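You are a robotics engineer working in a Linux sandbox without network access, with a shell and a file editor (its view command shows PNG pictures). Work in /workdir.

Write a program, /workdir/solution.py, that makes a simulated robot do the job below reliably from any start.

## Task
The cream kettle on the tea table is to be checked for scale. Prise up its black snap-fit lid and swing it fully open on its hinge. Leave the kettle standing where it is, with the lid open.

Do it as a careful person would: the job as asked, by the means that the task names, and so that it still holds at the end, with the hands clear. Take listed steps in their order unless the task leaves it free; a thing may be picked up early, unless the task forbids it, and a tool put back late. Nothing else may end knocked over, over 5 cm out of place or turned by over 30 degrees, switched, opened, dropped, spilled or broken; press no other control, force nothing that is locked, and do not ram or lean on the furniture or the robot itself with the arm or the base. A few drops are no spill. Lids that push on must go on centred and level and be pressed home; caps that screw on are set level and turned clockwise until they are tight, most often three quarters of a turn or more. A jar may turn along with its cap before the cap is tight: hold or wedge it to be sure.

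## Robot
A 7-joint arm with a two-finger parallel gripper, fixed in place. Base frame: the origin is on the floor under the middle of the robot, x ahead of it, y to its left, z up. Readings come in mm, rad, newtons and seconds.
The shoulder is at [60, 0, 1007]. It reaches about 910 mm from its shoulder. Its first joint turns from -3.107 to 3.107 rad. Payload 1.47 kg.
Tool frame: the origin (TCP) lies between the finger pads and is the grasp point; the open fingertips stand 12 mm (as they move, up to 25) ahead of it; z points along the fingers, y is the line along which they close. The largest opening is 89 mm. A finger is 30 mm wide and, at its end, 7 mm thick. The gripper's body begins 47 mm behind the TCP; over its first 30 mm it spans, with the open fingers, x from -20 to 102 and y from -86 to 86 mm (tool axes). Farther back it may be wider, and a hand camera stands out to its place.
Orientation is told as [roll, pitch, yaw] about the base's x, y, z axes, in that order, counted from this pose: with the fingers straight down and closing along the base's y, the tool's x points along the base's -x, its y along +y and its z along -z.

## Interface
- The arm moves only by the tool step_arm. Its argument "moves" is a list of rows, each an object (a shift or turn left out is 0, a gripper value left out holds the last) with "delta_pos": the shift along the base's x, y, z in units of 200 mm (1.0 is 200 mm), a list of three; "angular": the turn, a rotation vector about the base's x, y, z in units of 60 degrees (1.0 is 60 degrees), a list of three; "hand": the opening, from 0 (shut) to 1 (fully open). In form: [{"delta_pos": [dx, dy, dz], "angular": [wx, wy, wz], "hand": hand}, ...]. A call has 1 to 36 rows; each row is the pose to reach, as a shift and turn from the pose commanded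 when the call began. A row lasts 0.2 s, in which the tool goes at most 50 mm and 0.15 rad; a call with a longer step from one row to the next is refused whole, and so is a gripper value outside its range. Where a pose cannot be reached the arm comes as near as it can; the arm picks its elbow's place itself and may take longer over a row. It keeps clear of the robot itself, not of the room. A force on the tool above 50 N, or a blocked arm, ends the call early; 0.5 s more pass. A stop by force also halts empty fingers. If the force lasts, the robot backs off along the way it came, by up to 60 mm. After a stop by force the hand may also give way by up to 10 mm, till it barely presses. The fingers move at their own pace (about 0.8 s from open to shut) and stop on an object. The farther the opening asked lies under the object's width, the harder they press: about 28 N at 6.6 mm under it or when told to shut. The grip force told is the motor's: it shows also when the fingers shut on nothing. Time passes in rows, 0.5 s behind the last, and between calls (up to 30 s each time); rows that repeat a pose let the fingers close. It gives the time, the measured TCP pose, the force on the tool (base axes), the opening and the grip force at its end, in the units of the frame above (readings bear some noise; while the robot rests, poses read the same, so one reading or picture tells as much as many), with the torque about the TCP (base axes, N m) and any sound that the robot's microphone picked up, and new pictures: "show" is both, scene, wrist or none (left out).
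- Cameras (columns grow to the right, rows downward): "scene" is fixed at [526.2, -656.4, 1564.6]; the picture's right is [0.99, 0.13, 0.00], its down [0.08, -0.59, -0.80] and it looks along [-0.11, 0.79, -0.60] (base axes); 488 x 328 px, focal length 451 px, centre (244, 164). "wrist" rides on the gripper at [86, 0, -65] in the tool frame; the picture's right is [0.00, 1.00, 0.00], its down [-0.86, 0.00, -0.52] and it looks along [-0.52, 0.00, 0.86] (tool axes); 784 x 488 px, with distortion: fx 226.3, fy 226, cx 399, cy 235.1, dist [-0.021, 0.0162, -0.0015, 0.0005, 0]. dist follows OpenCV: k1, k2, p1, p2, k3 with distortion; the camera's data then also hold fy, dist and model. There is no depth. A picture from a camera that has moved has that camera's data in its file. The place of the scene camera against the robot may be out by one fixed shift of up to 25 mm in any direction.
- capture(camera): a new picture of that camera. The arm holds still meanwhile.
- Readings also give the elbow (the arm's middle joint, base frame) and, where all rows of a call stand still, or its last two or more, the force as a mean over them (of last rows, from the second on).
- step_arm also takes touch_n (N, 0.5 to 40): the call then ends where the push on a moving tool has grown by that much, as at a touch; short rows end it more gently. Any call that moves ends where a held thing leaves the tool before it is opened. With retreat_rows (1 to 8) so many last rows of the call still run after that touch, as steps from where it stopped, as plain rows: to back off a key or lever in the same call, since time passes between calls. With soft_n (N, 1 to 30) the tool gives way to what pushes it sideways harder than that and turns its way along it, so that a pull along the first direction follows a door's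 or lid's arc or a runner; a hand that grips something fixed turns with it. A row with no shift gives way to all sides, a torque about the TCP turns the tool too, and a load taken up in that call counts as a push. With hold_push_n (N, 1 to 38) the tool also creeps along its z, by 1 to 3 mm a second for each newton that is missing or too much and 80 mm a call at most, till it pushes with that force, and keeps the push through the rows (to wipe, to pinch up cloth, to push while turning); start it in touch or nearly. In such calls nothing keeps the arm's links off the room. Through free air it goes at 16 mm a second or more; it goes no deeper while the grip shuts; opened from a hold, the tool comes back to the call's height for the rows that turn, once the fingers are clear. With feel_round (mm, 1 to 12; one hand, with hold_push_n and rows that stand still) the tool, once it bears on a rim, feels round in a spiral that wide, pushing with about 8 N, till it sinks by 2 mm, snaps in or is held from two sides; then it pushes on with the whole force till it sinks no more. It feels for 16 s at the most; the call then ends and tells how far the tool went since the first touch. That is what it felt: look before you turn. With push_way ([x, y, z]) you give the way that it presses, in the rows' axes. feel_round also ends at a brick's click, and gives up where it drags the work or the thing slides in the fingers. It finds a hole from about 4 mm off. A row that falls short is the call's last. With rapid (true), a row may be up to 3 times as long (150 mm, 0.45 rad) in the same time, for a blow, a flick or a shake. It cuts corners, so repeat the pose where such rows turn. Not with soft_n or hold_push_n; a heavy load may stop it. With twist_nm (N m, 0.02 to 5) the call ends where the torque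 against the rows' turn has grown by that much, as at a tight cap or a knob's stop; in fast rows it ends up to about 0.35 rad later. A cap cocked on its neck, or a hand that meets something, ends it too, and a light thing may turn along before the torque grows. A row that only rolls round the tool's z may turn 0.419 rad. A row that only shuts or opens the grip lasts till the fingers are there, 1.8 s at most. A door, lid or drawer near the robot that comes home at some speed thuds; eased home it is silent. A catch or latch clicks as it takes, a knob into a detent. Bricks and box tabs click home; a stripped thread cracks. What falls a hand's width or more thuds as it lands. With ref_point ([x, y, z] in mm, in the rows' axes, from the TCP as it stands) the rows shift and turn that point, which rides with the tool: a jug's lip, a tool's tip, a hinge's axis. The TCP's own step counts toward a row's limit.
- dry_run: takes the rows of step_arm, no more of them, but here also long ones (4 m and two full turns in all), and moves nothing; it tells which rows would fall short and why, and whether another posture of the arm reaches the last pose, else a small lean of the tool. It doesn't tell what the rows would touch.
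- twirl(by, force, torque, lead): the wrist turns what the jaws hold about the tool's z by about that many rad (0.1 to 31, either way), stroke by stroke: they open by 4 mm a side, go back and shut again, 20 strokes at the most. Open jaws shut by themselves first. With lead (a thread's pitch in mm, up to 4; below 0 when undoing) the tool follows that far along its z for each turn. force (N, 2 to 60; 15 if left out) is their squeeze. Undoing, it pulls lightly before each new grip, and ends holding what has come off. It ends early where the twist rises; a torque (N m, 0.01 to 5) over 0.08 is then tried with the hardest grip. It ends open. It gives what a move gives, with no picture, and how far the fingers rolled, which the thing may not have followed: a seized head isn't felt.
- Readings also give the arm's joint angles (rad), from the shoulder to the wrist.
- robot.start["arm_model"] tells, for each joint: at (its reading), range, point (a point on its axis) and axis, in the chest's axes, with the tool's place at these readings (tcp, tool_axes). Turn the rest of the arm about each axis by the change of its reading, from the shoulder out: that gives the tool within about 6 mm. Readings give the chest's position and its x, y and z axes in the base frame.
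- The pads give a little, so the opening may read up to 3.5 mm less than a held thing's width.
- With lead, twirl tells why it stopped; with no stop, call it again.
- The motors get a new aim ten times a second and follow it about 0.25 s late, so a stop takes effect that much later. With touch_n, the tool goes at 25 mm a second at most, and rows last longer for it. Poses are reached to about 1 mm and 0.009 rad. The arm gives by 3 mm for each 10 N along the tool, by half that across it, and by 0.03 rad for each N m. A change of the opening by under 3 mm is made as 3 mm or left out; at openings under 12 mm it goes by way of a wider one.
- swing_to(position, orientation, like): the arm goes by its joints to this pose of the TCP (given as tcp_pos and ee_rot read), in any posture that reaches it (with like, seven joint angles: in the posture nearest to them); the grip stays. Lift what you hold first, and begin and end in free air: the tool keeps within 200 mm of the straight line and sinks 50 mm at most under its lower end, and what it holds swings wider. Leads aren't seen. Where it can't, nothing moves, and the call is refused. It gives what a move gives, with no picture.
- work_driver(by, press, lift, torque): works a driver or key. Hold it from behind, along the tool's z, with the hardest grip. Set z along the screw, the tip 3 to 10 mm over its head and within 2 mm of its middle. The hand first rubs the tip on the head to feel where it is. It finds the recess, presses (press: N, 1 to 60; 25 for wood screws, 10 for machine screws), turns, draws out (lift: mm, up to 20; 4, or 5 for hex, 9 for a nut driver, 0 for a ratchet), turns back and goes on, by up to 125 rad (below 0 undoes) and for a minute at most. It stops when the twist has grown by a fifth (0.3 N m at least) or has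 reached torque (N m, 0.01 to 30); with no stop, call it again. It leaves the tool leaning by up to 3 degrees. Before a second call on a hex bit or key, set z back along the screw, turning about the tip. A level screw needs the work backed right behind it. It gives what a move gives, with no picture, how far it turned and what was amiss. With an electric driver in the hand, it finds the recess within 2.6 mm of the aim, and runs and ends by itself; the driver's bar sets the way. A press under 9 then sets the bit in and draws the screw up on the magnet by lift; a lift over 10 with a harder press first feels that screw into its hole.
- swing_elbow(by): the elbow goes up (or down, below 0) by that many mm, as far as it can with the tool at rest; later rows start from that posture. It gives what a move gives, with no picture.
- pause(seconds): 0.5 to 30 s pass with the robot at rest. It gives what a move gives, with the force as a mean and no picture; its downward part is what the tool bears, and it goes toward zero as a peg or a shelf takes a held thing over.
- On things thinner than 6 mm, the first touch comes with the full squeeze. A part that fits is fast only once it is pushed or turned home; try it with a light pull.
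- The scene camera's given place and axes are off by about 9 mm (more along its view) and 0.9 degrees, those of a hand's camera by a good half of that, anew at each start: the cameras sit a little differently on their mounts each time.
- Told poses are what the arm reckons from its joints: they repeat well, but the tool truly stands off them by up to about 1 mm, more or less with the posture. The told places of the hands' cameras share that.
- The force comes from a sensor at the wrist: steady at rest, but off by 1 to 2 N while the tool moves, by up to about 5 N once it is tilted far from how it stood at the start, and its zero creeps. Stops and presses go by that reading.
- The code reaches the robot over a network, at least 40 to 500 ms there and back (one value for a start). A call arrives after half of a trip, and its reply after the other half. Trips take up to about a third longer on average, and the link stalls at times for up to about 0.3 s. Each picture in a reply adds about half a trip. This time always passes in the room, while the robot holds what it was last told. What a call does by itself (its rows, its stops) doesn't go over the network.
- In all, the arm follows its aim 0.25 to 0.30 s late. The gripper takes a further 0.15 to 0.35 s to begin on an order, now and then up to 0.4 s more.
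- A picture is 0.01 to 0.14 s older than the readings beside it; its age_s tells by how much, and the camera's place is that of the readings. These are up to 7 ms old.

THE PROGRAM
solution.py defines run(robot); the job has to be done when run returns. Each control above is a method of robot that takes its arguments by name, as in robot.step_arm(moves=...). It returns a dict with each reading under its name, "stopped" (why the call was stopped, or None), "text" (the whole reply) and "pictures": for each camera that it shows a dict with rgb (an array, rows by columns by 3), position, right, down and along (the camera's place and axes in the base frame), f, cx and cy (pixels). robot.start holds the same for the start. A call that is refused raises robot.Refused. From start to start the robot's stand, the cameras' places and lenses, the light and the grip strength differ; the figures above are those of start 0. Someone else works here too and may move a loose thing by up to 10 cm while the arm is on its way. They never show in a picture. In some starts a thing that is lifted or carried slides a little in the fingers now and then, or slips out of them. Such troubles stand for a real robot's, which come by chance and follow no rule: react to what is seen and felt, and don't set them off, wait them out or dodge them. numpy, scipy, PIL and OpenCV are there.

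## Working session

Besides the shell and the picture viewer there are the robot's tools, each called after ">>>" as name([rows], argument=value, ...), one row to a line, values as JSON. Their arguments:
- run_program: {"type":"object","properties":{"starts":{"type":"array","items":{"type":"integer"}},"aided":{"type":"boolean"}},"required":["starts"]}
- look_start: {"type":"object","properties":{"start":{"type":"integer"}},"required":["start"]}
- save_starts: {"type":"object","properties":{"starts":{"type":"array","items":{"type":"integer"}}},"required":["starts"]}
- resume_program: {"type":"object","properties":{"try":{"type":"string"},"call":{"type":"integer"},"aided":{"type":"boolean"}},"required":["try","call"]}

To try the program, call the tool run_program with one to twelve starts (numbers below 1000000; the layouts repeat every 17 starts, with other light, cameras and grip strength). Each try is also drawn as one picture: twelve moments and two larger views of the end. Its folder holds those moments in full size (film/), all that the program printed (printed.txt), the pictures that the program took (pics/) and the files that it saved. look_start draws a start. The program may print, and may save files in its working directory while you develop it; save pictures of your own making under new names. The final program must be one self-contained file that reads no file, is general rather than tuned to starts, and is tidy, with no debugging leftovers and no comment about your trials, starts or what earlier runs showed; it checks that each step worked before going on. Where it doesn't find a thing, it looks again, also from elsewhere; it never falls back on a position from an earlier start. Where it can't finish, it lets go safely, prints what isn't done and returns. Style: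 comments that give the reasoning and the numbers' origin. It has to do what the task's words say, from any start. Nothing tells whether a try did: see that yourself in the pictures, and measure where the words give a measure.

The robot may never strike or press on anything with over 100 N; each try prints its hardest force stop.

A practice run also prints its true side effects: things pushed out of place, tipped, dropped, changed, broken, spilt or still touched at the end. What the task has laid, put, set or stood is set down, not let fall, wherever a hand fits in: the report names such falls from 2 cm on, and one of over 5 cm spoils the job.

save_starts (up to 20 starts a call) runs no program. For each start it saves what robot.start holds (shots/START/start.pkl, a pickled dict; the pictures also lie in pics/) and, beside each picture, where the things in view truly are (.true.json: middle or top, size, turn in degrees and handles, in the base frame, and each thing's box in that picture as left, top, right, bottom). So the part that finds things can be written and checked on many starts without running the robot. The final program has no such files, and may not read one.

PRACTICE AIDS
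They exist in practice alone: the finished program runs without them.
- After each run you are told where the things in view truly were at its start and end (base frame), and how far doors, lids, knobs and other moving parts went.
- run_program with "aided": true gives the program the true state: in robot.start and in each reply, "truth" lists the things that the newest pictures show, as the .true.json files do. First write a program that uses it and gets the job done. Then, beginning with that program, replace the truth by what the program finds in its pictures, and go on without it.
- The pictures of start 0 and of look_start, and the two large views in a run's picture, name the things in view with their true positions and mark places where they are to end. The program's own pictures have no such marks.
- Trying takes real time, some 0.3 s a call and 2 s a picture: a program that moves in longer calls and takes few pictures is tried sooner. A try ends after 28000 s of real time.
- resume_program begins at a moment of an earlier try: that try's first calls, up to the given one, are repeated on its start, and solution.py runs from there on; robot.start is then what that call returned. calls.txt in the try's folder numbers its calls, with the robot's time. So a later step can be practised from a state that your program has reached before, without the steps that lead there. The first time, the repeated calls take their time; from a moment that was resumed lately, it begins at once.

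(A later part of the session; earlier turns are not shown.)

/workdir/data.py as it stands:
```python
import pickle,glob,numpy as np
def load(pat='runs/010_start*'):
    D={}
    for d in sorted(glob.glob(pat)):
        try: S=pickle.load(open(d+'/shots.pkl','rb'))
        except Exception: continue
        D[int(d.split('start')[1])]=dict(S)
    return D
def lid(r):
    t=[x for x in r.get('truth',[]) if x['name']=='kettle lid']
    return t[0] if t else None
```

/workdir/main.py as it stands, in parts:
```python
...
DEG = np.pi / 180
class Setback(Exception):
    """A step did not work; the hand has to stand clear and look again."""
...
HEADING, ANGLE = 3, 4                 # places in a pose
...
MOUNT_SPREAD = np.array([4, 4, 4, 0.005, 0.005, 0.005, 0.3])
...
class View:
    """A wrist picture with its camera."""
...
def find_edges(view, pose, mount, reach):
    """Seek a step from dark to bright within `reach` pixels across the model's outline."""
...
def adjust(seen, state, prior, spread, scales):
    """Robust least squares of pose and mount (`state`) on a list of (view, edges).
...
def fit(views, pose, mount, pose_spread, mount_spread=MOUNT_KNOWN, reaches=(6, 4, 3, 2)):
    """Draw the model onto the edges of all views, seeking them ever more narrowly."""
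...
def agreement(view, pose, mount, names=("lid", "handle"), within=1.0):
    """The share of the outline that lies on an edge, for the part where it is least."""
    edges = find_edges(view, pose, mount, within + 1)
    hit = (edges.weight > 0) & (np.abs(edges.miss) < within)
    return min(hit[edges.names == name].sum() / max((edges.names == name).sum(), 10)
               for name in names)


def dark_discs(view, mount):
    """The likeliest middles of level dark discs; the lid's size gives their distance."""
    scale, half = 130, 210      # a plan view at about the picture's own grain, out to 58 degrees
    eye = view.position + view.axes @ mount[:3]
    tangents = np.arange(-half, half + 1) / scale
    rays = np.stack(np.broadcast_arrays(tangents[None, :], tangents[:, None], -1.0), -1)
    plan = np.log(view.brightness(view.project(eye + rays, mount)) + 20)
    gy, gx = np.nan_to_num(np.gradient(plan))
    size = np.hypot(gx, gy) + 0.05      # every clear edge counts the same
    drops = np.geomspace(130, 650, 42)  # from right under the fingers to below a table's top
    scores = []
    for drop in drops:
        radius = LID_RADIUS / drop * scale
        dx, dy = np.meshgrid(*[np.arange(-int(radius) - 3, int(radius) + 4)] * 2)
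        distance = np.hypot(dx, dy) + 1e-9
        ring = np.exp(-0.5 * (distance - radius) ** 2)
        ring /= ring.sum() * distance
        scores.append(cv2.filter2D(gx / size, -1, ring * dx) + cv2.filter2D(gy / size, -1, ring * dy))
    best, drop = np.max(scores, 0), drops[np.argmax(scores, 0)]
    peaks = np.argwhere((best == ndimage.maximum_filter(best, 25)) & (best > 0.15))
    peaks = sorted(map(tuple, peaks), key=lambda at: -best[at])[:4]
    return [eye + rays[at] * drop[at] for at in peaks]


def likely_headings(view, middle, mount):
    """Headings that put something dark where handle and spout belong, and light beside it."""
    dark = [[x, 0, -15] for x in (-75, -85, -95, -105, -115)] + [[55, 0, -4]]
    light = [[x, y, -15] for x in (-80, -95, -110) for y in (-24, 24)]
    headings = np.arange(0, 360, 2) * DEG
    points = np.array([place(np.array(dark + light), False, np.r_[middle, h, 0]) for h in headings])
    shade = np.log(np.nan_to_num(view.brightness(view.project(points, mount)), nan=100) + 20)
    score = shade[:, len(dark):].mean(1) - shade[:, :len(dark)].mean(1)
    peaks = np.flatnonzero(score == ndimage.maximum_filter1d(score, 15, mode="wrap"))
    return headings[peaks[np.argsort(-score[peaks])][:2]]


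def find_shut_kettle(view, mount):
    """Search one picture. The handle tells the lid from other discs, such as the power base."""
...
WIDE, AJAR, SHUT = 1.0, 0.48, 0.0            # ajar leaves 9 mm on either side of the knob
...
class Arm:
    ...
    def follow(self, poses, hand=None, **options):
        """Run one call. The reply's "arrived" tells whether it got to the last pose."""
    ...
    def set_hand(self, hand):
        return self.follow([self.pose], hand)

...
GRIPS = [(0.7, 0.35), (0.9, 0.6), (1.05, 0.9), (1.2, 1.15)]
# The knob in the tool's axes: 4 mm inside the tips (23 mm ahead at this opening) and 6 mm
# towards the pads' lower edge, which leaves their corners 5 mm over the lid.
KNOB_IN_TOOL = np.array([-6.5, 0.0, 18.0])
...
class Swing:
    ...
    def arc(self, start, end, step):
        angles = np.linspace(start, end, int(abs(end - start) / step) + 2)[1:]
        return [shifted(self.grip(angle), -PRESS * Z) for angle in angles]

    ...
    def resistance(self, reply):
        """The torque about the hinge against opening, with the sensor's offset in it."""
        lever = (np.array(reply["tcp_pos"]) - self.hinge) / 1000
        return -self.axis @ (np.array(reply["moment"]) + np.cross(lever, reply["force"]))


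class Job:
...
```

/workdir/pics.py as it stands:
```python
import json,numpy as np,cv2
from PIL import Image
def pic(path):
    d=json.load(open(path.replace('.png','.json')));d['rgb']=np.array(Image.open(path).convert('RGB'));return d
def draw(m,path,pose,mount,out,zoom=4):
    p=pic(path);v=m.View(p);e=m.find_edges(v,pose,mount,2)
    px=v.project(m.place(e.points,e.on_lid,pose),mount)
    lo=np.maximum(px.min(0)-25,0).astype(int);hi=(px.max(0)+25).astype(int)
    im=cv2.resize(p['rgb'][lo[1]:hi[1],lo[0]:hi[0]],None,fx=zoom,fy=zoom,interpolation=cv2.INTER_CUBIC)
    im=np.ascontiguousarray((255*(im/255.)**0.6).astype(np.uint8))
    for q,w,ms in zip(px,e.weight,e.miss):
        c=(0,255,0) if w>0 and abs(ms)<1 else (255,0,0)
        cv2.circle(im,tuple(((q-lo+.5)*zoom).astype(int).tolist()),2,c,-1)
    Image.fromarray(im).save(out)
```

```bash
cd /workdir && python3 - <<'EOF'
s=open('main.py').read()
old=s[s.index('def likely_headings'):s.index('    headings = np.arange(0, 360, 2) * DEG')]
new='''def likely_headings(view, middle, mount):
    """Headings that put something dark where the handle (23 mm wide) belongs, and light
    right beside it."""
    dark = [[x, y, -19] for x in (-80, -90, -100, -110) for y in (-9, 0, 9)]
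    light = [[x, y, -19] for x in (-80, -90, -100, -110) for y in (-15, 15)]
'''
s=s.replace(old,new)
s=s.replace('key=lambda at: -best[at])[:4]','key=lambda at: -best[at])[:6]')
s=s.replace('''# The knob in the tool's axes: 4 mm inside the tips (23 mm ahead at this opening) and 6 mm
# towards the pads' lower edge, which leaves their corners 5 mm over the lid.''','''# The knob in the tool's axes: 5 mm inside the tips (23 mm ahead at this opening) and 6.5 mm
# towards the pads' lower edge, which leaves their corners 5 mm over the lid.''')
open('main.py','w').write(s)
EOF
cat > exp8.py <<'EOF'


_ol = Job.open_lid
def _open(self, unloaded):
    a = self.kettle[ANGLE]
    out = []
    for g in np.r_[np.arange(0.4, 5, 0.4), 6, 8] * DEG:
        g += self.kettle[ANGLE]
        poses = self.swing.arc(a, g, 1 * DEG)
        r = self.arm.follow(poses + poses[-1:])
        out.append(self.swing.resistance(r) - unloaded)
        if "sound" in r["text"] or "click" in r["text"]:
            print([l for l in r["text"].split("\n") if "sound" in l or "click" in l])
        a = g
    print("snap", np.round(out, 2).tolist())
    self.kettle[ANGLE] = a
    return _ol(self, unloaded)
Job.open_lid = _open
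EOF
cat main.py exp8.py > solution.py
```

```text
(no output)
```

>>> run_program(starts=[8,9,10,11,12,13,14,15,16,17,18,19])

```text
start 8: the program ran to its end; ended at 74 s after 38 calls; force stops 0; side effects: none; picture: runs/014_start8/film.png
truly, at the start (base frame, mm): kettle lid middle [601.0, -164.0, 999.0], turned to -0.0 degrees (shut 0.0, open 82.0)
truly, at the end (base frame, mm): kettle lid middle [600.0, -214.0, 1056.0], turned to 81.9 degrees (shut 0.0, open 82.0); kettle middle [600.0, -192.0, 898.0], turned -90.0 degrees; kettle switch middle [503.0, -217.0, 822.0], turned to 0.0 degrees (shut 0.0, open 14.0); lunch box lid middle [737.0, -31.0, 867.0], turned to -0.0 degrees (shut 0.0, open 105.0); mug middle [700.0, -400.0, 847.0], turned -60.0 degrees
truly, parts that move: kettle lid turns from 0 (shut) to 82 (open) degrees: -0 at the start, -0 to 82 on the way, 81.9 at the end; kettle switch turns from 0 (shut) to 14 (open) degrees: -0 at the start, -0 to -0 on the way, 0 at the end; lunch box lid turns from 0 (shut) to 105 (open) degrees: -0 at the start, -0 to -0 on the way, -0 at the end; tea table left drawer slides from 0 (shut) to 336 (open) mm: 0 at the start, 0 to 0 on the way, 0 at the end
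snap [0.11, 0.16, 0.16, 0.15, 0.01, -0.09, -0.05, -0.05, -0.04, -0.0, -0.0, -0.01, -0.08, -0.04]
The lid stands open, seen at 82.2 degrees.

start 9: the program ran to its end; ended at 60 s after 38 calls; force stops 0; side effects: none; picture: runs/014_start9/film.png
truly, at the start (base frame, mm): kettle lid middle [651.0, -114.0, 999.0], turned to -0.0 degrees (shut 0.0, open 82.0)
truly, at the end (base frame, mm): kettle lid middle [650.0, -164.0, 1056.0], turned to 81.9 degrees (shut 0.0, open 82.0); kettle middle [650.0, -142.0, 898.0], turned -89.0 degrees; kettle switch middle [553.0, -167.0, 822.0], turned to 0.0 degrees (shut 0.0, open 14.0); lunch box lid middle [787.0, 19.0, 867.0], turned to -0.0 degrees (shut 0.0, open 105.0); mug middle [750.0, -350.0, 847.0], turned -60.0 degrees
truly, parts that move: kettle lid turns from 0 (shut) to 82 (open) degrees: -0 at the start, -0 to 82 on the way, 81.9 at the end; kettle switch turns from 0 (shut) to 14 (open) degrees: -0 at the start, -0 to -0 on the way, 0 at the end; lunch box lid turns from 0 (shut) to 105 (open) degrees: -0 at the start, -0 to -0 on the way, -0 at the end; tea table left drawer slides from 0 (shut) to 336 (open) mm: 0 at the start, 0 to 0 on the way, 0 at the end
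snap [-0.01, 0.28, 0.28, 0.28, 0.16, 0.1, -0.07, -0.05, 0.05, 0.05, 0.04, 0.03, 0.02, 0.06]
The lid stands open, seen at 81.9 degrees.

start 10: the program ran to its end; ended at 68 s after 38 calls; force stops 0; side effects: none; picture: runs/014_start10/film.png
truly, at the start (base frame, mm): kettle lid middle [650.0, -214.0, 999.0], turned to -0.0 degrees (shut 0.0, open 82.0)
truly, at the end (base frame, mm): kettle lid middle [650.0, -264.0, 1056.0], turned to 81.9 degrees (shut 0.0, open 82.0); kettle middle [650.0, -242.0, 898.0], turned -90.0 degrees; kettle switch middle [553.0, -266.0, 822.0], turned to 0.0 degrees (shut 0.0, open 14.0); lunch box lid middle [787.0, -81.0, 867.0], turned to -0.0 degrees (shut 0.0, open 105.0); mug middle [750.0, -450.0, 847.0], turned -60.0 degrees
truly, parts that move: kettle lid turns from 0 (shut) to 82 (open) degrees: -0 at the start, -0 to 82 on the way, 81.9 at the end; kettle switch turns from 0 (shut) to 14 (open) degrees: -0 at the start, -0 to -0 on the way, 0 at the end; lunch box lid turns from 0 (shut) to 105 (open) degrees: -0 at the start, -0 to -0 on the way, -0 at the end; tea table left drawer slides from 0 (shut) to 336 (open) mm: 0 at the start, 0 to 0 on the way, 0 at the end
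snap [0.04, 0.26, 0.28, 0.2, 0.11, -0.04, 0.07, 0.1, 0.1, 0.1, 0.14, 0.11, 0.1, 0.07]
The lid stands open, seen at 82.6 degrees.

start 11: the program ran to its end; ended at 65 s after 38 calls; force stops 0; side effects: none; picture: runs/014_start11/film.png
truly, at the start (base frame, mm): kettle lid middle [601.0, -164.0, 999.0], turned to -0.0 degrees (shut 0.0, open 82.0)
truly, at the end (base frame, mm): kettle lid middle [600.0, -214.0, 1056.0], turned to 81.7 degrees (shut 0.0, open 82.0); kettle middle [600.0, -192.0, 898.0], turned -90.0 degrees; kettle switch middle [503.0, -217.0, 822.0], turned to 0.0 degrees (shut 0.0, open 14.0); lunch box lid middle [737.0, -31.0, 867.0], turned to -0.0 degrees (shut 0.0, open 105.0); mug middle [700.0, -400.0, 847.0], turned -60.0 degrees
truly, parts that move: kettle lid turns from 0 (shut) to 82 (open) degrees: -0 at the start, -0 to 82 on the way, 81.7 at the end; kettle switch turns from 0 (shut) to 14 (open) degrees: -0 at the start, -0 to -0 on the way, 0 at the end; lunch box lid turns from 0 (shut) to 105 (open) degrees: -0 at the start, -0 to -0 on the way, -0 at the end; tea table left drawer slides from 0 (shut) to 336 (open) mm: 0 at the start, 0 to 0 on the way, 0 at the end
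snap [0.24, 0.27, 0.2, 0.3, 0.26, 0.22, -0.03, 0.09, 0.05, 0.06, 0.03, 0.06, 0.07, 0.05]
The lid stands open, seen at 81.8 degrees.

start 12: the program ran to its end; ended at 63 s after 38 calls; force stops 0; side effects: none; picture: runs/014_start12/film.png
truly, at the start (base frame, mm): kettle lid middle [651.0, -114.0, 999.0], turned to -0.0 degrees (shut 0.0, open 82.0)
truly, at the end (base frame, mm): kettle lid middle [650.0, -164.0, 1056.0], turned to 82.0 degrees (shut 0.0, open 82.0); kettle middle [650.0, -142.0, 898.0], turned -90.0 degrees; kettle switch middle [553.0, -166.0, 822.0], turned to 0.0 degrees (shut 0.0, open 14.0); lunch box lid middle [787.0, 19.0, 867.0], turned to -0.0 degrees (shut 0.0, open 105.0); mug middle [750.0, -350.0, 847.0], turned -60.0 degrees
truly, parts that move: kettle lid turns from 0 (shut) to 82 (open) degrees: -0 at the start, -0 to 82 on the way, 82 at the end; kettle switch turns from 0 (shut) to 14 (open) degrees: -0 at the start, -0 to -0 on the way, 0 at the end; lunch box lid turns from 0 (shut) to 105 (open) degrees: -0 at the start, -0 to -0 on the way, -0 at the end; tea table left drawer slides from 0 (shut) to 336 (open) mm: 0 at the start, 0 to 0 on the way, 0 at the end
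snap [0.06, 0.26, 0.2, 0.21, -0.26, -0.19, 0.03, 0.09, 0.08, 0.11, 0.09, 0.09, 0.09, 0.12]
The lid stands open, seen at 82.4 degrees.

start 13: the program ran to its end; ended at 74 s after 39 calls; force stops 0; side effects: none; picture: runs/014_start13/film.png
truly, at the start (base frame, mm): kettle lid middle [651.0, -213.0, 999.0], turned to -0.0 degrees (shut 0.0, open 82.0)
truly, at the end (base frame, mm): kettle lid middle [651.0, -264.0, 1056.0], turned to 81.9 degrees (shut 0.0, open 82.0); kettle middle [650.0, -242.0, 898.0], turned -90.0 degrees; kettle switch middle [554.0, -266.0, 822.0], turned to 0.0 degrees (shut 0.0, open 14.0); lunch box lid middle [787.0, -80.0, 867.0], turned to -0.0 degrees (shut 0.0, open 105.0); mug middle [750.0, -450.0, 847.0], turned -60.0 degrees
truly, parts that move: kettle lid turns from 0 (shut) to 82 (open) degrees: -0 at the start, -0 to 82 on the way, 81.9 at the end; kettle switch turns from 0 (shut) to 14 (open) degrees: -0 at the start, -0 to -0 on the way, 0 at the end; lunch box lid turns from 0 (shut) to 105 (open) degrees: -0 at the start, -0 to -0 on the way, -0 at the end; tea table left drawer slides from 0 (shut) to 336 (open) mm: 0 at the start, 0 to 0 on the way, 0 at the end
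snap [0.05, 0.26, 0.2, 0.3, 0.26, 0.16, -0.16, -0.02, 0.09, 0.11, 0.06, 0.07, -0.0, 0.14]
The lid stands open, seen at 82.1 degrees.

start 14: the program ran to its end; ended at 69 s after 38 calls; force stops 0; side effects: none; picture: runs/014_start14/film.png
truly, at the start (base frame, mm): kettle lid middle [601.0, -164.0, 999.0], turned to -0.0 degrees (shut 0.0, open 82.0)
truly, at the end (base frame, mm): kettle lid middle [601.0, -214.0, 1056.0], turned to 82.0 degrees (shut 0.0, open 82.0); kettle middle [600.0, -192.0, 898.0], turned -89.0 degrees; kettle switch middle [504.0, -217.0, 822.0], turned to 0.0 degrees (shut 0.0, open 14.0); lunch box lid middle [737.0, -31.0, 867.0], turned to -0.0 degrees (shut 0.0, open 105.0); mug middle [700.0, -400.0, 847.0], turned -60.0 degrees
truly, parts that move: kettle lid turns from 0 (shut) to 82 (open) degrees: -0 at the start, -0 to 82 on the way, 82 at the end; kettle switch turns from 0 (shut) to 14 (open) degrees: -0 at the start, -0 to -0 on the way, 0 at the end; lunch box lid turns from 0 (shut) to 105 (open) degrees: -0 at the start, -0 to -0 on the way, -0 at the end; tea table left drawer slides from 0 (shut) to 336 (open) mm: 0 at the start, 0 to 0 on the way, 0 at the end
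snap [0.13, 0.13, 0.22, 0.21, 0.11, 0.11, -0.06, -0.04, 0.01, -0.01, -0.0, 0.0, 0.02, -0.03]
The lid stands open, seen at 82.1 degrees.

start 15: the program ran to its end; ended at 60 s after 38 calls; force stops 0; side effects: none; picture: runs/014_start15/film.png
truly, at the start (base frame, mm): kettle lid middle [650.0, -214.0, 999.0], turned to -0.0 degrees (shut 0.0, open 82.0)
truly, at the end (base frame, mm): kettle lid middle [651.0, -263.0, 1056.0], turned to 81.7 degrees (shut 0.0, open 82.0); kettle middle [650.0, -242.0, 898.0], turned -90.0 degrees; kettle switch middle [554.0, -265.0, 822.0], turned to 0.0 degrees (shut 0.0, open 14.0); lunch box lid middle [787.0, -81.0, 867.0], turned to -0.0 degrees (shut 0.0, open 105.0); mug middle [750.0, -450.0, 847.0], turned -60.0 degrees
truly, parts that move: kettle lid turns from 0 (shut) to 82 (open) degrees: -0 at the start, -0 to 82 on the way, 81.7 at the end; kettle switch turns from 0 (shut) to 14 (open) degrees: -0 at the start, -0 to -0 on the way, 0 at the end; lunch box lid turns from 0 (shut) to 105 (open) degrees: -0 at the start, -0 to -0 on the way, -0 at the end; tea table left drawer slides from 0 (shut) to 336 (open) mm: 0 at the start, 0 to 0 on the way, 0 at the end
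snap [0.16, 0.18, 0.23, 0.2, 0.12, -0.05, -0.03, 0.05, 0.09, 0.07, 0.05, 0.05, 0.12, 0.05]
The lid stands open, seen at 81.8 degrees.

start 16: the program ran to its end; ended at 66 s after 38 calls; force stops 0; side effects: none; picture: runs/014_start16/film.png
truly, at the start (base frame, mm): kettle lid middle [601.0, -164.0, 999.0], turned to -0.0 degrees (shut 0.0, open 82.0); kettle switch middle [503.0, -216.0, 822.0], turned to -0.0 degrees (shut 0.0, open 14.0); kettle middle [600.0, -192.0, 898.0], turned -90.0 degrees
truly, at the end (base frame, mm): kettle lid middle [600.0, -214.0, 1056.0], turned to 81.7 degrees (shut 0.0, open 82.0); kettle middle [600.0, -193.0, 898.0], turned -90.0 degrees; kettle switch middle [503.0, -216.0, 822.0], turned to 0.0 degrees (shut 0.0, open 14.0); lunch box lid middle [737.0, -31.0, 867.0], turned to -0.0 degrees (shut 0.0, open 105.0); mug middle [700.0, -400.0, 847.0], turned -60.0 degrees
truly, parts that move: kettle lid turns from 0 (shut) to 82 (open) degrees: -0 at the start, -0 to 82 on the way, 81.7 at the end; kettle switch turns from 0 (shut) to 14 (open) degrees: -0 at the start, -0 to -0 on the way, 0 at the end; lunch box lid turns from 0 (shut) to 105 (open) degrees: -0 at the start, -0 to -0 on the way, -0 at the end; tea table left drawer slides from 0 (shut) to 336 (open) mm: 0 at the start, 0 to 0 on the way, 0 at the end
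snap [0.0, 0.13, 0.2, 0.19, 0.26, 0.11, -0.19, -0.03, -0.0, 0.02, 0.04, -0.02, 0.03, 0.04]
The lid stands open, seen at 82.0 degrees.

start 17: the program ran to its end; ended at 70 s after 39 calls; force stops 0; side effects: none; picture: runs/014_start17/film.png
truly, at the start (base frame, mm): kettle lid middle [651.0, -114.0, 999.0], turned to -0.0 degrees (shut 0.0, open 82.0)
truly, at the end (base frame, mm): kettle lid middle [651.0, -164.0, 1056.0], turned to 82.0 degrees (shut 0.0, open 82.0); kettle middle [650.0, -142.0, 898.0], turned -89.0 degrees; kettle switch middle [554.0, -167.0, 822.0], turned to 0.0 degrees (shut 0.0, open 14.0); lunch box lid middle [787.0, 19.0, 867.0], turned to -0.0 degrees (shut 0.0, open 105.0); mug middle [750.0, -350.0, 847.0], turned -60.0 degrees
truly, parts that move: kettle lid turns from 0 (shut) to 82 (open) degrees: -0 at the start, -0 to 82 on the way, 82 at the end; kettle switch turns from 0 (shut) to 14 (open) degrees: -0 at the start, -0 to -0 on the way, 0 at the end; lunch box lid turns from 0 (shut) to 105 (open) degrees: -0 at the start, -0 to -0 on the way, -0 at the end; tea table left drawer slides from 0 (shut) to 336 (open) mm: 0 at the start, 0 to 0 on the way, 0 at the end
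snap [-0.1, 0.03, 0.03, 0.11, 0.15, 0.15, 0.21, 0.11, 0.05, -0.03, 0.0, 0.0, -0.03, -0.04]
The lid stands open, seen at 82.1 degrees.

start 18: the program ran to its end; ended at 66 s after 39 calls; force stops 0; side effects: none; picture: runs/014_start18/film.png
truly, at the start (base frame, mm): kettle lid middle [650.0, -214.0, 999.0], turned to -0.0 degrees (shut 0.0, open 82.0)
truly, at the end (base frame, mm): kettle lid middle [651.0, -263.0, 1056.0], turned to 82.0 degrees (shut 0.0, open 82.0); kettle middle [650.0, -241.0, 898.0], turned -90.0 degrees; kettle switch middle [554.0, -266.0, 822.0], turned to 0.0 degrees (shut 0.0, open 14.0); lunch box lid middle [787.0, -81.0, 867.0], turned to -0.0 degrees (shut 0.0, open 105.0); mug middle [750.0, -450.0, 847.0], turned -60.0 degrees
truly, parts that move: kettle lid turns from 0 (shut) to 82 (open) degrees: -0 at the start, -0 to 82 on the way, 82 at the end; kettle switch turns from 0 (shut) to 14 (open) degrees: -0 at the start, -0 to -0 on the way, 0 at the end; lunch box lid turns from 0 (shut) to 105 (open) degrees: -0 at the start, -0 to -0 on the way, -0 at the end; tea table left drawer slides from 0 (shut) to 336 (open) mm: 0 at the start, 0 to 0 on the way, 0 at the end
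snap [-0.06, 0.17, 0.18, 0.21, 0.25, 0.22, -0.23, -0.21, -0.06, -0.03, 0.0, -0.0, 0.02, 0.0]
The lid stands open, seen at 82.5 degrees.

start 19: the program ran to its end; ended at 65 s after 39 calls; force stops 0; side effects: none; picture: runs/014_start19/film.png
truly, at the start (base frame, mm): kettle lid middle [601.0, -164.0, 999.0], turned to -0.0 degrees (shut 0.0, open 82.0)
truly, at the end (base frame, mm): kettle lid middle [601.0, -214.0, 1056.0], turned to 82.0 degrees (shut 0.0, open 82.0); kettle middle [600.0, -192.0, 898.0], turned -90.0 degrees; kettle switch middle [504.0, -215.0, 822.0], turned to 0.0 degrees (shut 0.0, open 14.0); lunch box lid middle [737.0, -31.0, 867.0], turned to -0.0 degrees (shut 0.0, open 105.0); mug middle [700.0, -400.0, 847.0], turned -60.0 degrees
truly, parts that move: kettle lid turns from 0 (shut) to 82 (open) degrees: -0 at the start, -0 to 82 on the way, 82 at the end; kettle switch turns from 0 (shut) to 14 (open) degrees: -0 at the start, -0 to -0 on the way, 0 at the end; lunch box lid turns from 0 (shut) to 105 (open) degrees: -0 at the start, -0 to -0 on the way, -0 at the end; tea table left drawer slides from 0 (shut) to 336 (open) mm: 0 at the start, 0 to 0 on the way, 0 at the end
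snap [-0.29, -0.1, 0.19, 0.3, 0.28, 0.11, 0.11, -0.11, -0.02, 0.09, 0.13, 0.14, 0.13, 0.1]
The lid stands open, seen at 82.2 degrees.
```

```bash
cd /workdir && cat > exp9.py <<'EOF'


# ---- emulated slips (development only)
_run = run
_tl = Job.turn_lid
plan = []
def _turn(self, start, end, step):
    if plan and start < plan[0] <= end:
        a = plan.pop(0)
        _tl(self, start, a, step)
        print("EMULATED slip at %.0f" % (a / DEG))
        self.arm.set_hand(AJAR)
        self.arm.robot.pause(seconds=1.0)
        if a < 70 * DEG:
            self.arm.set_hand(SHUT)
            return _tl(self, a, end, step)
        raise Setback("emulated: knob lost")
    return _tl(self, start, end, step)
Job.turn_lid = _turn
_in = Job.inspect
def _inspect(self, swing):
    r = _in(self, swing)
    print("inspect", r, np.round(self.kettle[:3], 1), np.round(self.kettle[3:] / DEG, 1))
    return r
Job.inspect = _inspect


def run(robot):
    k = int(abs(robot.start["tcp_pos"][0]) * 10 + abs(robot.start["tcp_pos"][1]) * 10) % 6
    plan.extend(np.array([[6], [40], [73], [75.9], [77.5], [60, 75]][k]) * DEG)
    print("plan", np.round(np.array(plan) / DEG))
    _run(robot)
EOF
cat main.py exp9.py > solution.py
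```

```text
(no output)
```

>>> run_program(starts=[20,21,22,23,24,25,26,27,28,29])

```text
start 20: the program ran to its end; ended at 52 s after 25 calls; force stops 0; side effects: none; picture: runs/015_start20/film.png
truly, at the start (base frame, mm): kettle lid middle [651.0, -113.0, 999.0], turned to -0.0 degrees (shut 0.0, open 82.0)
truly, at the end (base frame, mm): kettle lid middle [650.0, -164.0, 1056.0], turned to 81.8 degrees (shut 0.0, open 82.0); kettle middle [649.0, -142.0, 898.0], turned -90.0 degrees; kettle switch middle [553.0, -167.0, 822.0], turned to 0.0 degrees (shut 0.0, open 14.0); lunch box lid middle [787.0, 20.0, 867.0], turned to -0.0 degrees (shut 0.0, open 105.0); mug middle [750.0, -350.0, 847.0], turned -60.0 degrees
truly, parts that move: kettle lid turns from 0 (shut) to 82 (open) degrees: -0 at the start, -0 to 81.8 on the way, 81.8 at the end; kettle switch turns from 0 (shut) to 14 (open) degrees: -0 at the start, -0 to -0 on the way, 0 at the end; lunch box lid turns from 0 (shut) to 105 (open) degrees: -0 at the start, -0 to -0 on the way, -0 at the end; tea table left drawer slides from 0 (shut) to 336 (open) mm: 0 at the start, 0 to 0 on the way, 0 at the end
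plan [76.]
EMULATED slip at 76
Letting go: emulated: knob lost
inspect True [ 651.2 -112.8  997.9] [89.7 82.3]
The lid stands open, seen at 82.3 degrees.

start 21: the program ran to its end; ended at 54 s after 26 calls; force stops 0; side effects: none; picture: runs/015_start21/film.png
truly, at the start (base frame, mm): kettle lid middle [650.0, -214.0, 999.0], turned to -0.0 degrees (shut 0.0, open 82.0)
truly, at the end (base frame, mm): kettle lid middle [650.0, -264.0, 1056.0], turned to 81.9 degrees (shut 0.0, open 82.0); kettle middle [650.0, -242.0, 898.0], turned -90.0 degrees; kettle switch middle [553.0, -266.0, 822.0], turned to 0.0 degrees (shut 0.0, open 14.0); lunch box lid middle [787.0, -81.0, 867.0], turned to -0.0 degrees (shut 0.0, open 105.0); mug middle [750.0, -450.0, 847.0], turned -60.0 degrees
truly, parts that move: kettle lid turns from 0 (shut) to 82 (open) degrees: -0 at the start, -0 to 81.9 on the way, 81.9 at the end; kettle switch turns from 0 (shut) to 14 (open) degrees: -0 at the start, -0 to -0 on the way, 0 at the end; lunch box lid turns from 0 (shut) to 105 (open) degrees: -0 at the start, -0 to -0 on the way, -0 at the end; tea table left drawer slides from 0 (shut) to 336 (open) mm: 0 at the start, 0 to 0 on the way, 0 at the end
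plan [78.]
EMULATED slip at 78
Letting go: emulated: knob lost
inspect True [ 650.7 -210.8  998.5] [89.7 82.2]
The lid stands open, seen at 82.2 degrees.

start 22: the program ran to its end; ended at 96 s after 52 calls; force stops 0; side effects: none; picture: runs/015_start22/film.png
truly, at the start (base frame, mm): kettle lid middle [601.0, -164.0, 999.0], turned to -0.0 degrees (shut 0.0, open 82.0)
truly, at the end (base frame, mm): kettle lid middle [600.0, -214.0, 1056.0], turned to 81.9 degrees (shut 0.0, open 82.0); kettle middle [599.0, -192.0, 898.0], turned -89.0 degrees; kettle switch middle [503.0, -217.0, 822.0], turned to 0.0 degrees (shut 0.0, open 14.0); lunch box lid middle [737.0, -31.0, 867.0], turned to -0.0 degrees (shut 0.0, open 105.0); mug middle [700.0, -400.0, 847.0], turned -60.0 degrees
truly, parts that move: kettle lid turns from 0 (shut) to 82 (open) degrees: -0 at the start, -0 to 82 on the way, 81.9 at the end; kettle switch turns from 0 (shut) to 14 (open) degrees: -0 at the start, -0 to -0 on the way, 0 at the end; lunch box lid turns from 0 (shut) to 105 (open) degrees: -0 at the start, -0 to -0 on the way, -0 at the end; tea table left drawer slides from 0 (shut) to 336 (open) mm: 0 at the start, 0 to 0 on the way, 0 at the end
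plan [73.]
EMULATED slip at 73
Letting go: emulated: knob lost
inspect False [ 601.7 -160.1  998.9] [89.6  0.5]
Not open yet: the lid is not up
inspect True [ 601.5 -161.   997.6] [90.2 82.4]
The lid stands open, seen at 82.4 degrees.

start 23: the program ran to its end; ended at 147 s after 67 calls; force stops 0; side effects: none; picture: runs/015_start23/film.png
truly, at the start (base frame, mm): kettle lid middle [651.0, -114.0, 999.0], turned to -0.0 degrees (shut 0.0, open 82.0)
truly, at the end (base frame, mm): kettle lid middle [651.0, -165.0, 1056.0], turned to 82.0 degrees (shut 0.0, open 82.0); kettle middle [649.0, -143.0, 898.0], turned -87.0 degrees; kettle switch middle [554.0, -172.0, 822.0], turned to 0.0 degrees (shut 0.0, open 14.0); lunch box lid middle [787.0, 19.0, 867.0], turned to -0.0 degrees (shut 0.0, open 105.0); mug middle [750.0, -350.0, 847.0], turned -60.0 degrees
truly, parts that move: kettle lid turns from 0 (shut) to 82 (open) degrees: -0 at the start, -0 to 82 on the way, 82 at the end; kettle switch turns from 0 (shut) to 14 (open) degrees: -0 at the start, -0 to -0 on the way, 0 at the end; lunch box lid turns from 0 (shut) to 105 (open) degrees: -0 at the start, -0 to -0 on the way, -0 at the end; tea table left drawer slides from 0 (shut) to 336 (open) mm: 0 at the start, 0 to 0 on the way, 0 at the end
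plan [60. 75.]
EMULATED slip at 60
Letting go: the knob is not in the fingers
inspect False [ 650.8 -109.   996.6] [89.5  0.2]
Not open yet: the lid is not up
EMULATED slip at 75
Letting go: emulated: knob lost
inspect True [ 649.3 -110.8  996.6] [92.5 74.9]
Not open yet: the lid stands short of its stop
inspect True [ 649.2 -110.4  996.6] [92.4 82.3]
The lid stands open, seen at 82.3 degrees.

start 24: the program ran to its end; ended at 109 s after 54 calls; force stops 0; side effects: none; picture: runs/015_start24/film.png
truly, at the start (base frame, mm): kettle lid middle [650.0, -214.0, 999.0], turned to -0.0 degrees (shut 0.0, open 82.0)
truly, at the end (base frame, mm): kettle lid middle [651.0, -263.0, 1056.0], turned to 81.9 degrees (shut 0.0, open 82.0); kettle middle [650.0, -241.0, 898.0], turned -90.0 degrees; kettle switch middle [554.0, -265.0, 822.0], turned to 0.0 degrees (shut 0.0, open 14.0); lunch box lid middle [787.0, -81.0, 867.0], turned to -0.0 degrees (shut 0.0, open 105.0); mug middle [750.0, -450.0, 847.0], turned -60.0 degrees
truly, parts that move: kettle lid turns from 0 (shut) to 82 (open) degrees: -0 at the start, -0 to 82 on the way, 81.9 at the end; kettle switch turns from 0 (shut) to 14 (open) degrees: -0 at the start, -0 to -0 on the way, 0 at the end; lunch box lid turns from 0 (shut) to 105 (open) degrees: -0 at the start, -0 to -0 on the way, -0 at the end; tea table left drawer slides from 0 (shut) to 336 (open) mm: 0 at the start, 0 to 0 on the way, 0 at the end
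plan [40.]
EMULATED slip at 40
Letting go: the knob is not in the fingers
inspect False [ 651.4 -210.6  998.7] [89.6 -0.1]
Not open yet: the lid is not up
inspect True [ 652.1 -210.1  997.4] [89.9 81.9]
The lid stands open, seen at 81.9 degrees.

start 25: the program ran to its end; ended at 168 s after 92 calls; force stops 0; side effects: none; picture: runs/015_start25/film.png
truly, at the start (base frame, mm): kettle lid middle [601.0, -163.0, 999.0], turned to -0.0 degrees (shut 0.0, open 82.0)
truly, at the end (base frame, mm): kettle lid middle [601.0, -213.0, 1056.0], turned to 82.0 degrees (shut 0.0, open 82.0); kettle middle [600.0, -192.0, 898.0], turned -90.0 degrees; kettle switch middle [504.0, -216.0, 822.0], turned to 0.0 degrees (shut 0.0, open 14.0); lunch box lid middle [737.0, -30.0, 867.0], turned to -0.0 degrees (shut 0.0, open 105.0); mug middle [700.0, -400.0, 847.0], turned -60.0 degrees
truly, parts that move: kettle lid turns from 0 (shut) to 82 (open) degrees: -0 at the start, -0 to 82 on the way, 82 at the end; kettle switch turns from 0 (shut) to 14 (open) degrees: -0 at the start, -0 to -0 on the way, 0 at the end; lunch box lid turns from 0 (shut) to 105 (open) degrees: -0 at the start, -0 to -0 on the way, -0 at the end; tea table left drawer slides from 0 (shut) to 336 (open) mm: 0 at the start, 0 to 0 on the way, 0 at the end
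plan [73.]
Not open yet: the views of the kettle do not agree
Not open yet: the views of the kettle do not agree
EMULATED slip at 73
Letting go: emulated: knob lost
inspect True [ 599.3 -162.6  999. ] [90.9 75.2]
Not open yet: the lid stands short of its stop
inspect True [ 600.1 -162.6  998.9] [90.3 81.7]
The lid stands open, seen at 81.7 degrees.

start 26: the program ran to its end; ended at 59 s after 30 calls; force stops 0; side effects: none; picture: runs/015_start26/film.png
truly, at the start (base frame, mm): kettle lid middle [651.0, -114.0, 999.0], turned to -0.0 degrees (shut 0.0, open 82.0)
truly, at the end (base frame, mm): kettle lid middle [650.0, -164.0, 1056.0], turned to 81.9 degrees (shut 0.0, open 82.0); kettle middle [650.0, -142.0, 898.0], turned -89.0 degrees; kettle switch middle [553.0, -167.0, 822.0], turned to 0.0 degrees (shut 0.0, open 14.0); lunch box lid middle [787.0, 19.0, 867.0], turned to -0.0 degrees (shut 0.0, open 105.0); mug middle [750.0, -350.0, 847.0], turned -60.0 degrees
truly, parts that move: kettle lid turns from 0 (shut) to 82 (open) degrees: -0 at the start, -0 to 82 on the way, 81.9 at the end; kettle switch turns from 0 (shut) to 14 (open) degrees: -0 at the start, -0 to -0 on the way, 0 at the end; lunch box lid turns from 0 (shut) to 105 (open) degrees: -0 at the start, -0 to -0 on the way, -0 at the end; tea table left drawer slides from 0 (shut) to 336 (open) mm: 0 at the start, 0 to 0 on the way, 0 at the end
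plan [6.]
EMULATED slip at 6
inspect True [ 649.3 -111.   997.4] [90.9 81.8]
The lid stands open, seen at 81.8 degrees.

start 27: the program ran to its end; ended at 62 s after 30 calls; force stops 0; side effects: none; picture: runs/015_start27/film.png
truly, at the start (base frame, mm): kettle lid middle [650.0, -214.0, 999.0], turned to -0.0 degrees (shut 0.0, open 82.0)
truly, at the end (base frame, mm): kettle lid middle [650.0, -264.0, 1056.0], turned to 81.8 degrees (shut 0.0, open 82.0); kettle middle [650.0, -242.0, 898.0], turned -91.0 degrees; kettle switch middle [553.0, -265.0, 822.0], turned to 0.0 degrees (shut 0.0, open 14.0); lunch box lid middle [787.0, -81.0, 867.0], turned to -0.0 degrees (shut 0.0, open 105.0); mug middle [750.0, -450.0, 847.0], turned -60.0 degrees
truly, parts that move: kettle lid turns from 0 (shut) to 82 (open) degrees: -0 at the start, -0 to 82 on the way, 81.8 at the end; kettle switch turns from 0 (shut) to 14 (open) degrees: -0 at the start, -0 to -0 on the way, 0 at the end; lunch box lid turns from 0 (shut) to 105 (open) degrees: -0 at the start, -0 to -0 on the way, -0 at the end; tea table left drawer slides from 0 (shut) to 336 (open) mm: 0 at the start, 0 to 0 on the way, 0 at the end
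plan [6.]
EMULATED slip at 6
inspect True [ 652.1 -211.9  998.5] [88.8 82. ]
The lid stands open, seen at 82.0 degrees.

start 28: the program ran to its end; ended at 62 s after 30 calls; force stops 0; side effects: none; picture: runs/015_start28/film.png
truly, at the start (base frame, mm): kettle lid middle [601.0, -164.0, 999.0], turned to -0.0 degrees (shut 0.0, open 82.0)
truly, at the end (base frame, mm): kettle lid middle [600.0, -214.0, 1056.0], turned to 82.0 degrees (shut 0.0, open 82.0); kettle middle [600.0, -192.0, 898.0], turned -90.0 degrees; kettle switch middle [503.0, -216.0, 822.0], turned to 0.0 degrees (shut 0.0, open 14.0); lunch box lid middle [737.0, -31.0, 867.0], turned to -0.0 degrees (shut 0.0, open 105.0); mug middle [700.0, -400.0, 847.0], turned -60.0 degrees
truly, parts that move: kettle lid turns from 0 (shut) to 82 (open) degrees: -0 at the start, -0 to 82 on the way, 82 at the end; kettle switch turns from 0 (shut) to 14 (open) degrees: -0 at the start, -0 to -0 on the way, 0 at the end; lunch box lid turns from 0 (shut) to 105 (open) degrees: -0 at the start, -0 to -0 on the way, -0 at the end; tea table left drawer slides from 0 (shut) to 336 (open) mm: 0 at the start, 0 to 0 on the way, 0 at the end
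plan [6.]
EMULATED slip at 6
inspect True [ 599.2 -160.1  998. ] [89.3 82.4]
The lid stands open, seen at 82.4 degrees.

start 29: the program ran to its end; ended at 51 s after 26 calls; force stops 0; side effects: none; picture: runs/015_start29/film.png
truly, at the start (base frame, mm): kettle lid middle [651.0, -114.0, 999.0], turned to -0.0 degrees (shut 0.0, open 82.0)
truly, at the end (base frame, mm): kettle lid middle [650.0, -164.0, 1056.0], turned to 81.8 degrees (shut 0.0, open 82.0); kettle middle [649.0, -142.0, 898.0], turned -89.0 degrees; kettle switch middle [553.0, -167.0, 822.0], turned to 0.0 degrees (shut 0.0, open 14.0); lunch box lid middle [787.0, 19.0, 867.0], turned to -0.0 degrees (shut 0.0, open 105.0); mug middle [750.0, -350.0, 847.0], turned -60.0 degrees
truly, parts that move: kettle lid turns from 0 (shut) to 82 (open) degrees: -0 at the start, -0 to 81.8 on the way, 81.8 at the end; kettle switch turns from 0 (shut) to 14 (open) degrees: -0 at the start, -0 to -0 on the way, 0 at the end; lunch box lid turns from 0 (shut) to 105 (open) degrees: -0 at the start, -0 to -0 on the way, -0 at the end; tea table left drawer slides from 0 (shut) to 336 (open) mm: 0 at the start, 0 to 0 on the way, 0 at the end
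plan [78.]
EMULATED slip at 78
Letting go: emulated: knob lost
inspect True [ 650.6 -112.2  996.9] [90.2 82.2]
The lid stands open, seen at 82.2 degrees.
```

```bash
cd /workdir && ls runs/015_start25/pics | grep png | tr '\n' ' '; cat > t6.py <<'EOF'
import main as m,glob,sys
from main import *
from pics import *
np.set_printoptions(precision=3,suppress=True,linewidth=190)
d=sys.argv[1]
F=sorted(glob.glob(d+'/pics/*_wrist.png'))[2:]
z=np.zeros(7)
for k in range(0,int(sys.argv[2]),3):
    sg=[]
    for f in F[k:k+3]:
        v=View(pic(f));p=find_shut_kettle(v,z);sg.append((v,p));print(f,p,None if p is None else agreement(v,p,z))
    views=[v for v,_ in sg]
    spread = np.array([20, 20, 20, 0.2, 2 * DEG])
    state = np.r_[sg[-1][1], z]
    seen = [(view, find_edges(view, pose, z, 2)) for view, pose in sg]
    state = adjust(seen, state, state, np.r_[spread, MOUNT_SPREAD], (50, 10, 4, 2, 1))
    print('adj',state)
    pose, mount = fit(views, state[:5], state[5:], spread, MOUNT_SPREAD, reaches=(2, 2))
    print(pose,mount,mount/MOUNT_SPREAD,[(agreement(v,pose,mount,['lid']),agreement(v,pose,mount,['handle'])) for v in views])
    for i,f in enumerate(F[k:k+3]): draw(m,f,pose,mount,'v/e%d.png'%(k+i))
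EOF
python3 t6.py runs/015_start25 6
```

```text
000_scene.png 000_wrist.png 005_wrist.png 007_wrist.png 010_wrist.png 012_wrist.png 016_wrist.png 019_wrist.png 021_wrist.png 024_wrist.png 026_wrist.png 029_wrist.png 031_wrist.png 037_wrist.png 040_wrist.png 042_wrist.png 045_wrist.png 047_wrist.png 050_wrist.png 052_wrist.png 055_wrist.png 057_wrist.png 060_wrist.png 066_wrist.png 069_wrist.png 071_wrist.png 074_wrist.png 076_wrist.png 079_wrist.png 081_wrist.png 085_wrist.png 100_wrist.png 114_wrist.png runs/015_start25/pics/007_wrist.png [ 596.642 -161.019 1002.968    1.577    0.004] 0.9444444444444444
runs/015_start25/pics/010_wrist.png [ 597.816 -162.565 1002.601    1.568    0.013] 0.86
runs/015_start25/pics/012_wrist.png [ 599.295 -158.809 1004.19     1.572   -0.016] 0.9545454545454546
adj [ 600.194 -162.448  999.44     1.568   -0.011    0.497   -4.939    4.533   -0.013    0.003    0.001   -0.065]
[ 600.244 -162.511  998.629    1.566   -0.012] [ 0.379 -5.933  5.22  -0.018  0.004  0.002 -0.039] [ 0.095 -1.483  1.305 -3.633  0.81   0.377 -0.13 ] [(np.float64(1.0), np.float64(0.9444444444444444)), (np.float64(0.9888888888888889), np.float64(1.0)), (np.float64(1.0), np.float64(1.0))]
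runs/015_start25/pics/016_wrist.png [ 597.567 -159.762 1003.352    1.569   -0.014] 0.9473684210526315
runs/015_start25/pics/019_wrist.png [ 596.621 -160.669 1003.004    1.576    0.005] 0.896551724137931
runs/015_start25/pics/021_wrist.png [ 597.817 -162.926 1002.475    1.567    0.012] 0.8461538461538461
adj [ 600.737 -161.556 1001.035    1.569   -0.009   -0.087   -5.393    2.455   -0.011    0.002   -0.001    0.035]
[ 600.715 -161.69  1000.338    1.569   -0.012] [-0.143 -6.213  3.226 -0.016  0.003 -0.002  0.061] [-0.036 -1.553  0.806 -3.159  0.623 -0.389  0.203] [(np.float64(0.9479166666666666), np.float64(1.0)), (np.float64(0.9830508474576272), np.float64(0.9230769230769231)), (np.float64(1.0), np.float64(1.0))]
```

```bash
cd /workdir && cat > t7.py <<'EOF'
import main as m,glob,sys,pickle,os
from main import *
from pics import *
from data import *
from multiprocessing import Pool
np.set_printoptions(precision=3,suppress=True,linewidth=190)
def sets():
    out=[]
    for n,S in load().items():
        out.append((str(n),[S[t]['pictures']['wrist'] for t in ('A','B','C','pre')]))
    for d in sorted(glob.glob('runs/01[2-5]_start*')):
        F=sorted(glob.glob(d+'/pics/*_wrist.png'))
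        if d.endswith('013_start3'): F=F[5:9]
        elif d.endswith('015_start25'): F=F[-6:-2]
        else: F=F[2:6]
        out.append((d,[pic(f) for f in F]))
    return out
def one(a):
    name,P=a;z=np.zeros(7)
    V=[View(p) for p in P]
    return name,P,[find_shut_kettle(v,z) for v in V]
if __name__=='__main__':
    with Pool(2) as pool: R=pool.map(one,sets())
    pickle.dump(R,open('v/sets.pkl','wb'))
    print([(r[0],[p is None for p in r[2]]) for r in R if any(p is None for p in r[2])],len(R))
    for n,S in load().items(): print(n,lid(S['pre'])['pivot'],lid(S['pre'])['axis'])
EOF
OMP_NUM_THREADS=1 python3 t7.py
```

```text
[] 43
10 [650.0, -272.0, 999.0] [1.0, 0.0, 0.0]
11 [600.0, -222.0, 999.0] [1.0, 0.0, 0.0]
12 [650.0, -172.0, 999.0] [1.0, 0.0, 0.0]
13 [650.0, -272.0, 999.0] [1.0, 0.0, 0.0]
14 [600.0, -222.0, 999.0] [1.0, 0.0, 0.0]
16 [600.0, -222.0, 999.0] [1.0, 0.0, 0.0]
3 [650.0, -172.0, 999.0] [1.0, 0.0, 0.0]
4 [650.0, -272.0, 999.0] [1.0, 0.0, 0.0]
5 [600.0, -222.0, 999.0] [1.0, 0.0, 0.0]
6 [650.0, -172.0, 999.0] [1.0, 0.0, 0.0]
8 [600.0, -222.0, 999.0] [1.0, 0.0, 0.0]
9 [650.0, -172.0, 999.0] [1.0, 0.0, 0.0]
```

```bash
cd /workdir && cat > t8.py <<'EOF'
import main as m,glob,sys,pickle,os
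from main import *
np.set_printoptions(precision=2,suppress=True,linewidth=190)
R=pickle.load(open('v/sets.pkl','rb'))
T=np.array([[650,-272+61.8,999],[600,-222+61.8,999],[650,-172+61.8,999]])
def comb(sightings,mount,ms):
    spread = np.r_[20, 20, 20, 0.2, 2 * DEG, ms]
    prior = np.r_[sightings[-1][1], np.zeros(7)]
    seen = [(view, find_edges(view, pose, mount, 2)) for view, pose in sightings]
    state = adjust(seen, prior, prior, spread, (50, 10, 4, 2, 1))
    for _ in range(2):
        seen = [(view, find_edges(view, state[:5], state[5:], 2)) for view,_ in sightings]
        state = adjust(seen, state, prior, spread, (2,1,0.5))
    return state[:5],state[5:]
S=[[(View(p),q) for p,q in zip(r[1],r[2])] for r in R]
for ms in ([4,4,4,.005,.005,.005,.3],[4,4,6,.007,.007,.007,.3],[2,2,3,.003,.003,.003,.15],[2,2,3,.003,.003,.003,.05]):
    E=[];M=[];A=[]
    for s in S:
        p,mt=comb(s,np.zeros(7),np.array(ms))
        t=T[np.linalg.norm(T-p[:3],axis=1).argmin()]
        E.append(np.r_[p[:3]-t,p[3]/DEG-90,p[4]/DEG]);M.append(mt*[1,1,1,1e3,1e3,1e3,1]);A.append(min(agreement(v,p,mt) for v,_ in s))
    E=np.array(E);M=np.array(M)
    print(ms,'\n err mean',E.mean(0),'sd',E.std(0),'max',np.abs(E).max(0),'\n mount mean',M.mean(0),'sd',M.std(0),'max',np.abs(M).max(0),'min ag',np.sort(A)[:5])
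EOF
OMP_NUM_THREADS=1 python3 t8.py
```

```text
[4, 4, 4, 0.005, 0.005, 0.005, 0.3] 
 err mean [ 0.03 -0.29 -0.7  -0.05 -0.  ] sd [0.98 0.88 0.97 0.25 0.4 ] max [1.88 1.99 3.41 0.73 1.23] 
 mount mean [ 0.36  0.32  0.8  -1.72  2.92  0.73  0.01] sd [2.9  2.64 5.22 3.86 4.81 3.47 0.08] max [ 5.05  5.5  11.16 11.74 12.46  8.48  0.16] min ag [0.86 0.9  0.9  0.9  0.9 ]
[4, 4, 6, 0.007, 0.007, 0.007, 0.3] 
 err mean [ 0.05 -0.3  -0.79 -0.09 -0.02] sd [0.99 0.87 0.86 0.26 0.38] max [1.83 2.07 3.03 0.68 1.07] 
 mount mean [ 0.29  0.22  0.9  -2.16  3.29  1.29  0.01] sd [2.92 2.63 5.34 4.64 5.31 5.01 0.08] max [ 5.17  5.39 11.64 14.25 13.87 12.22  0.14] min ag [0.86 0.9  0.9  0.9  0.91]
[2, 2, 3, 0.003, 0.003, 0.003, 0.15] 
 err mean [ 0.02 -0.29 -0.57 -0.01  0.05] sd [0.97 0.91 1.25 0.28 0.51] max [1.99 1.81 3.88 0.76 1.62] 
 mount mean [ 0.54  0.46  0.65 -1.01  2.09  0.23 -0.  ] sd [2.75 2.52 5.12 2.34 3.39 1.59 0.05] max [ 4.76  5.54 10.56  6.03  7.95  3.97  0.1 ] min ag [0.88 0.88 0.9  0.9  0.9 ]
[2, 2, 3, 0.003, 0.003, 0.003, 0.05] 
 err mean [ 0.02 -0.29 -0.58 -0.01  0.05] sd [0.97 0.91 1.27 0.28 0.51] max [1.99 1.8  3.8  0.76 1.62] 
 mount mean [ 0.54  0.47  0.65 -1.01  2.08  0.23 -0.  ] sd [2.75 2.52 5.13 2.33 3.42 1.58 0.01] max [ 4.79  5.54 10.6   6.02  7.95  3.95  0.02] min ag [0.88 0.88 0.9  0.9  0.9 ]
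```

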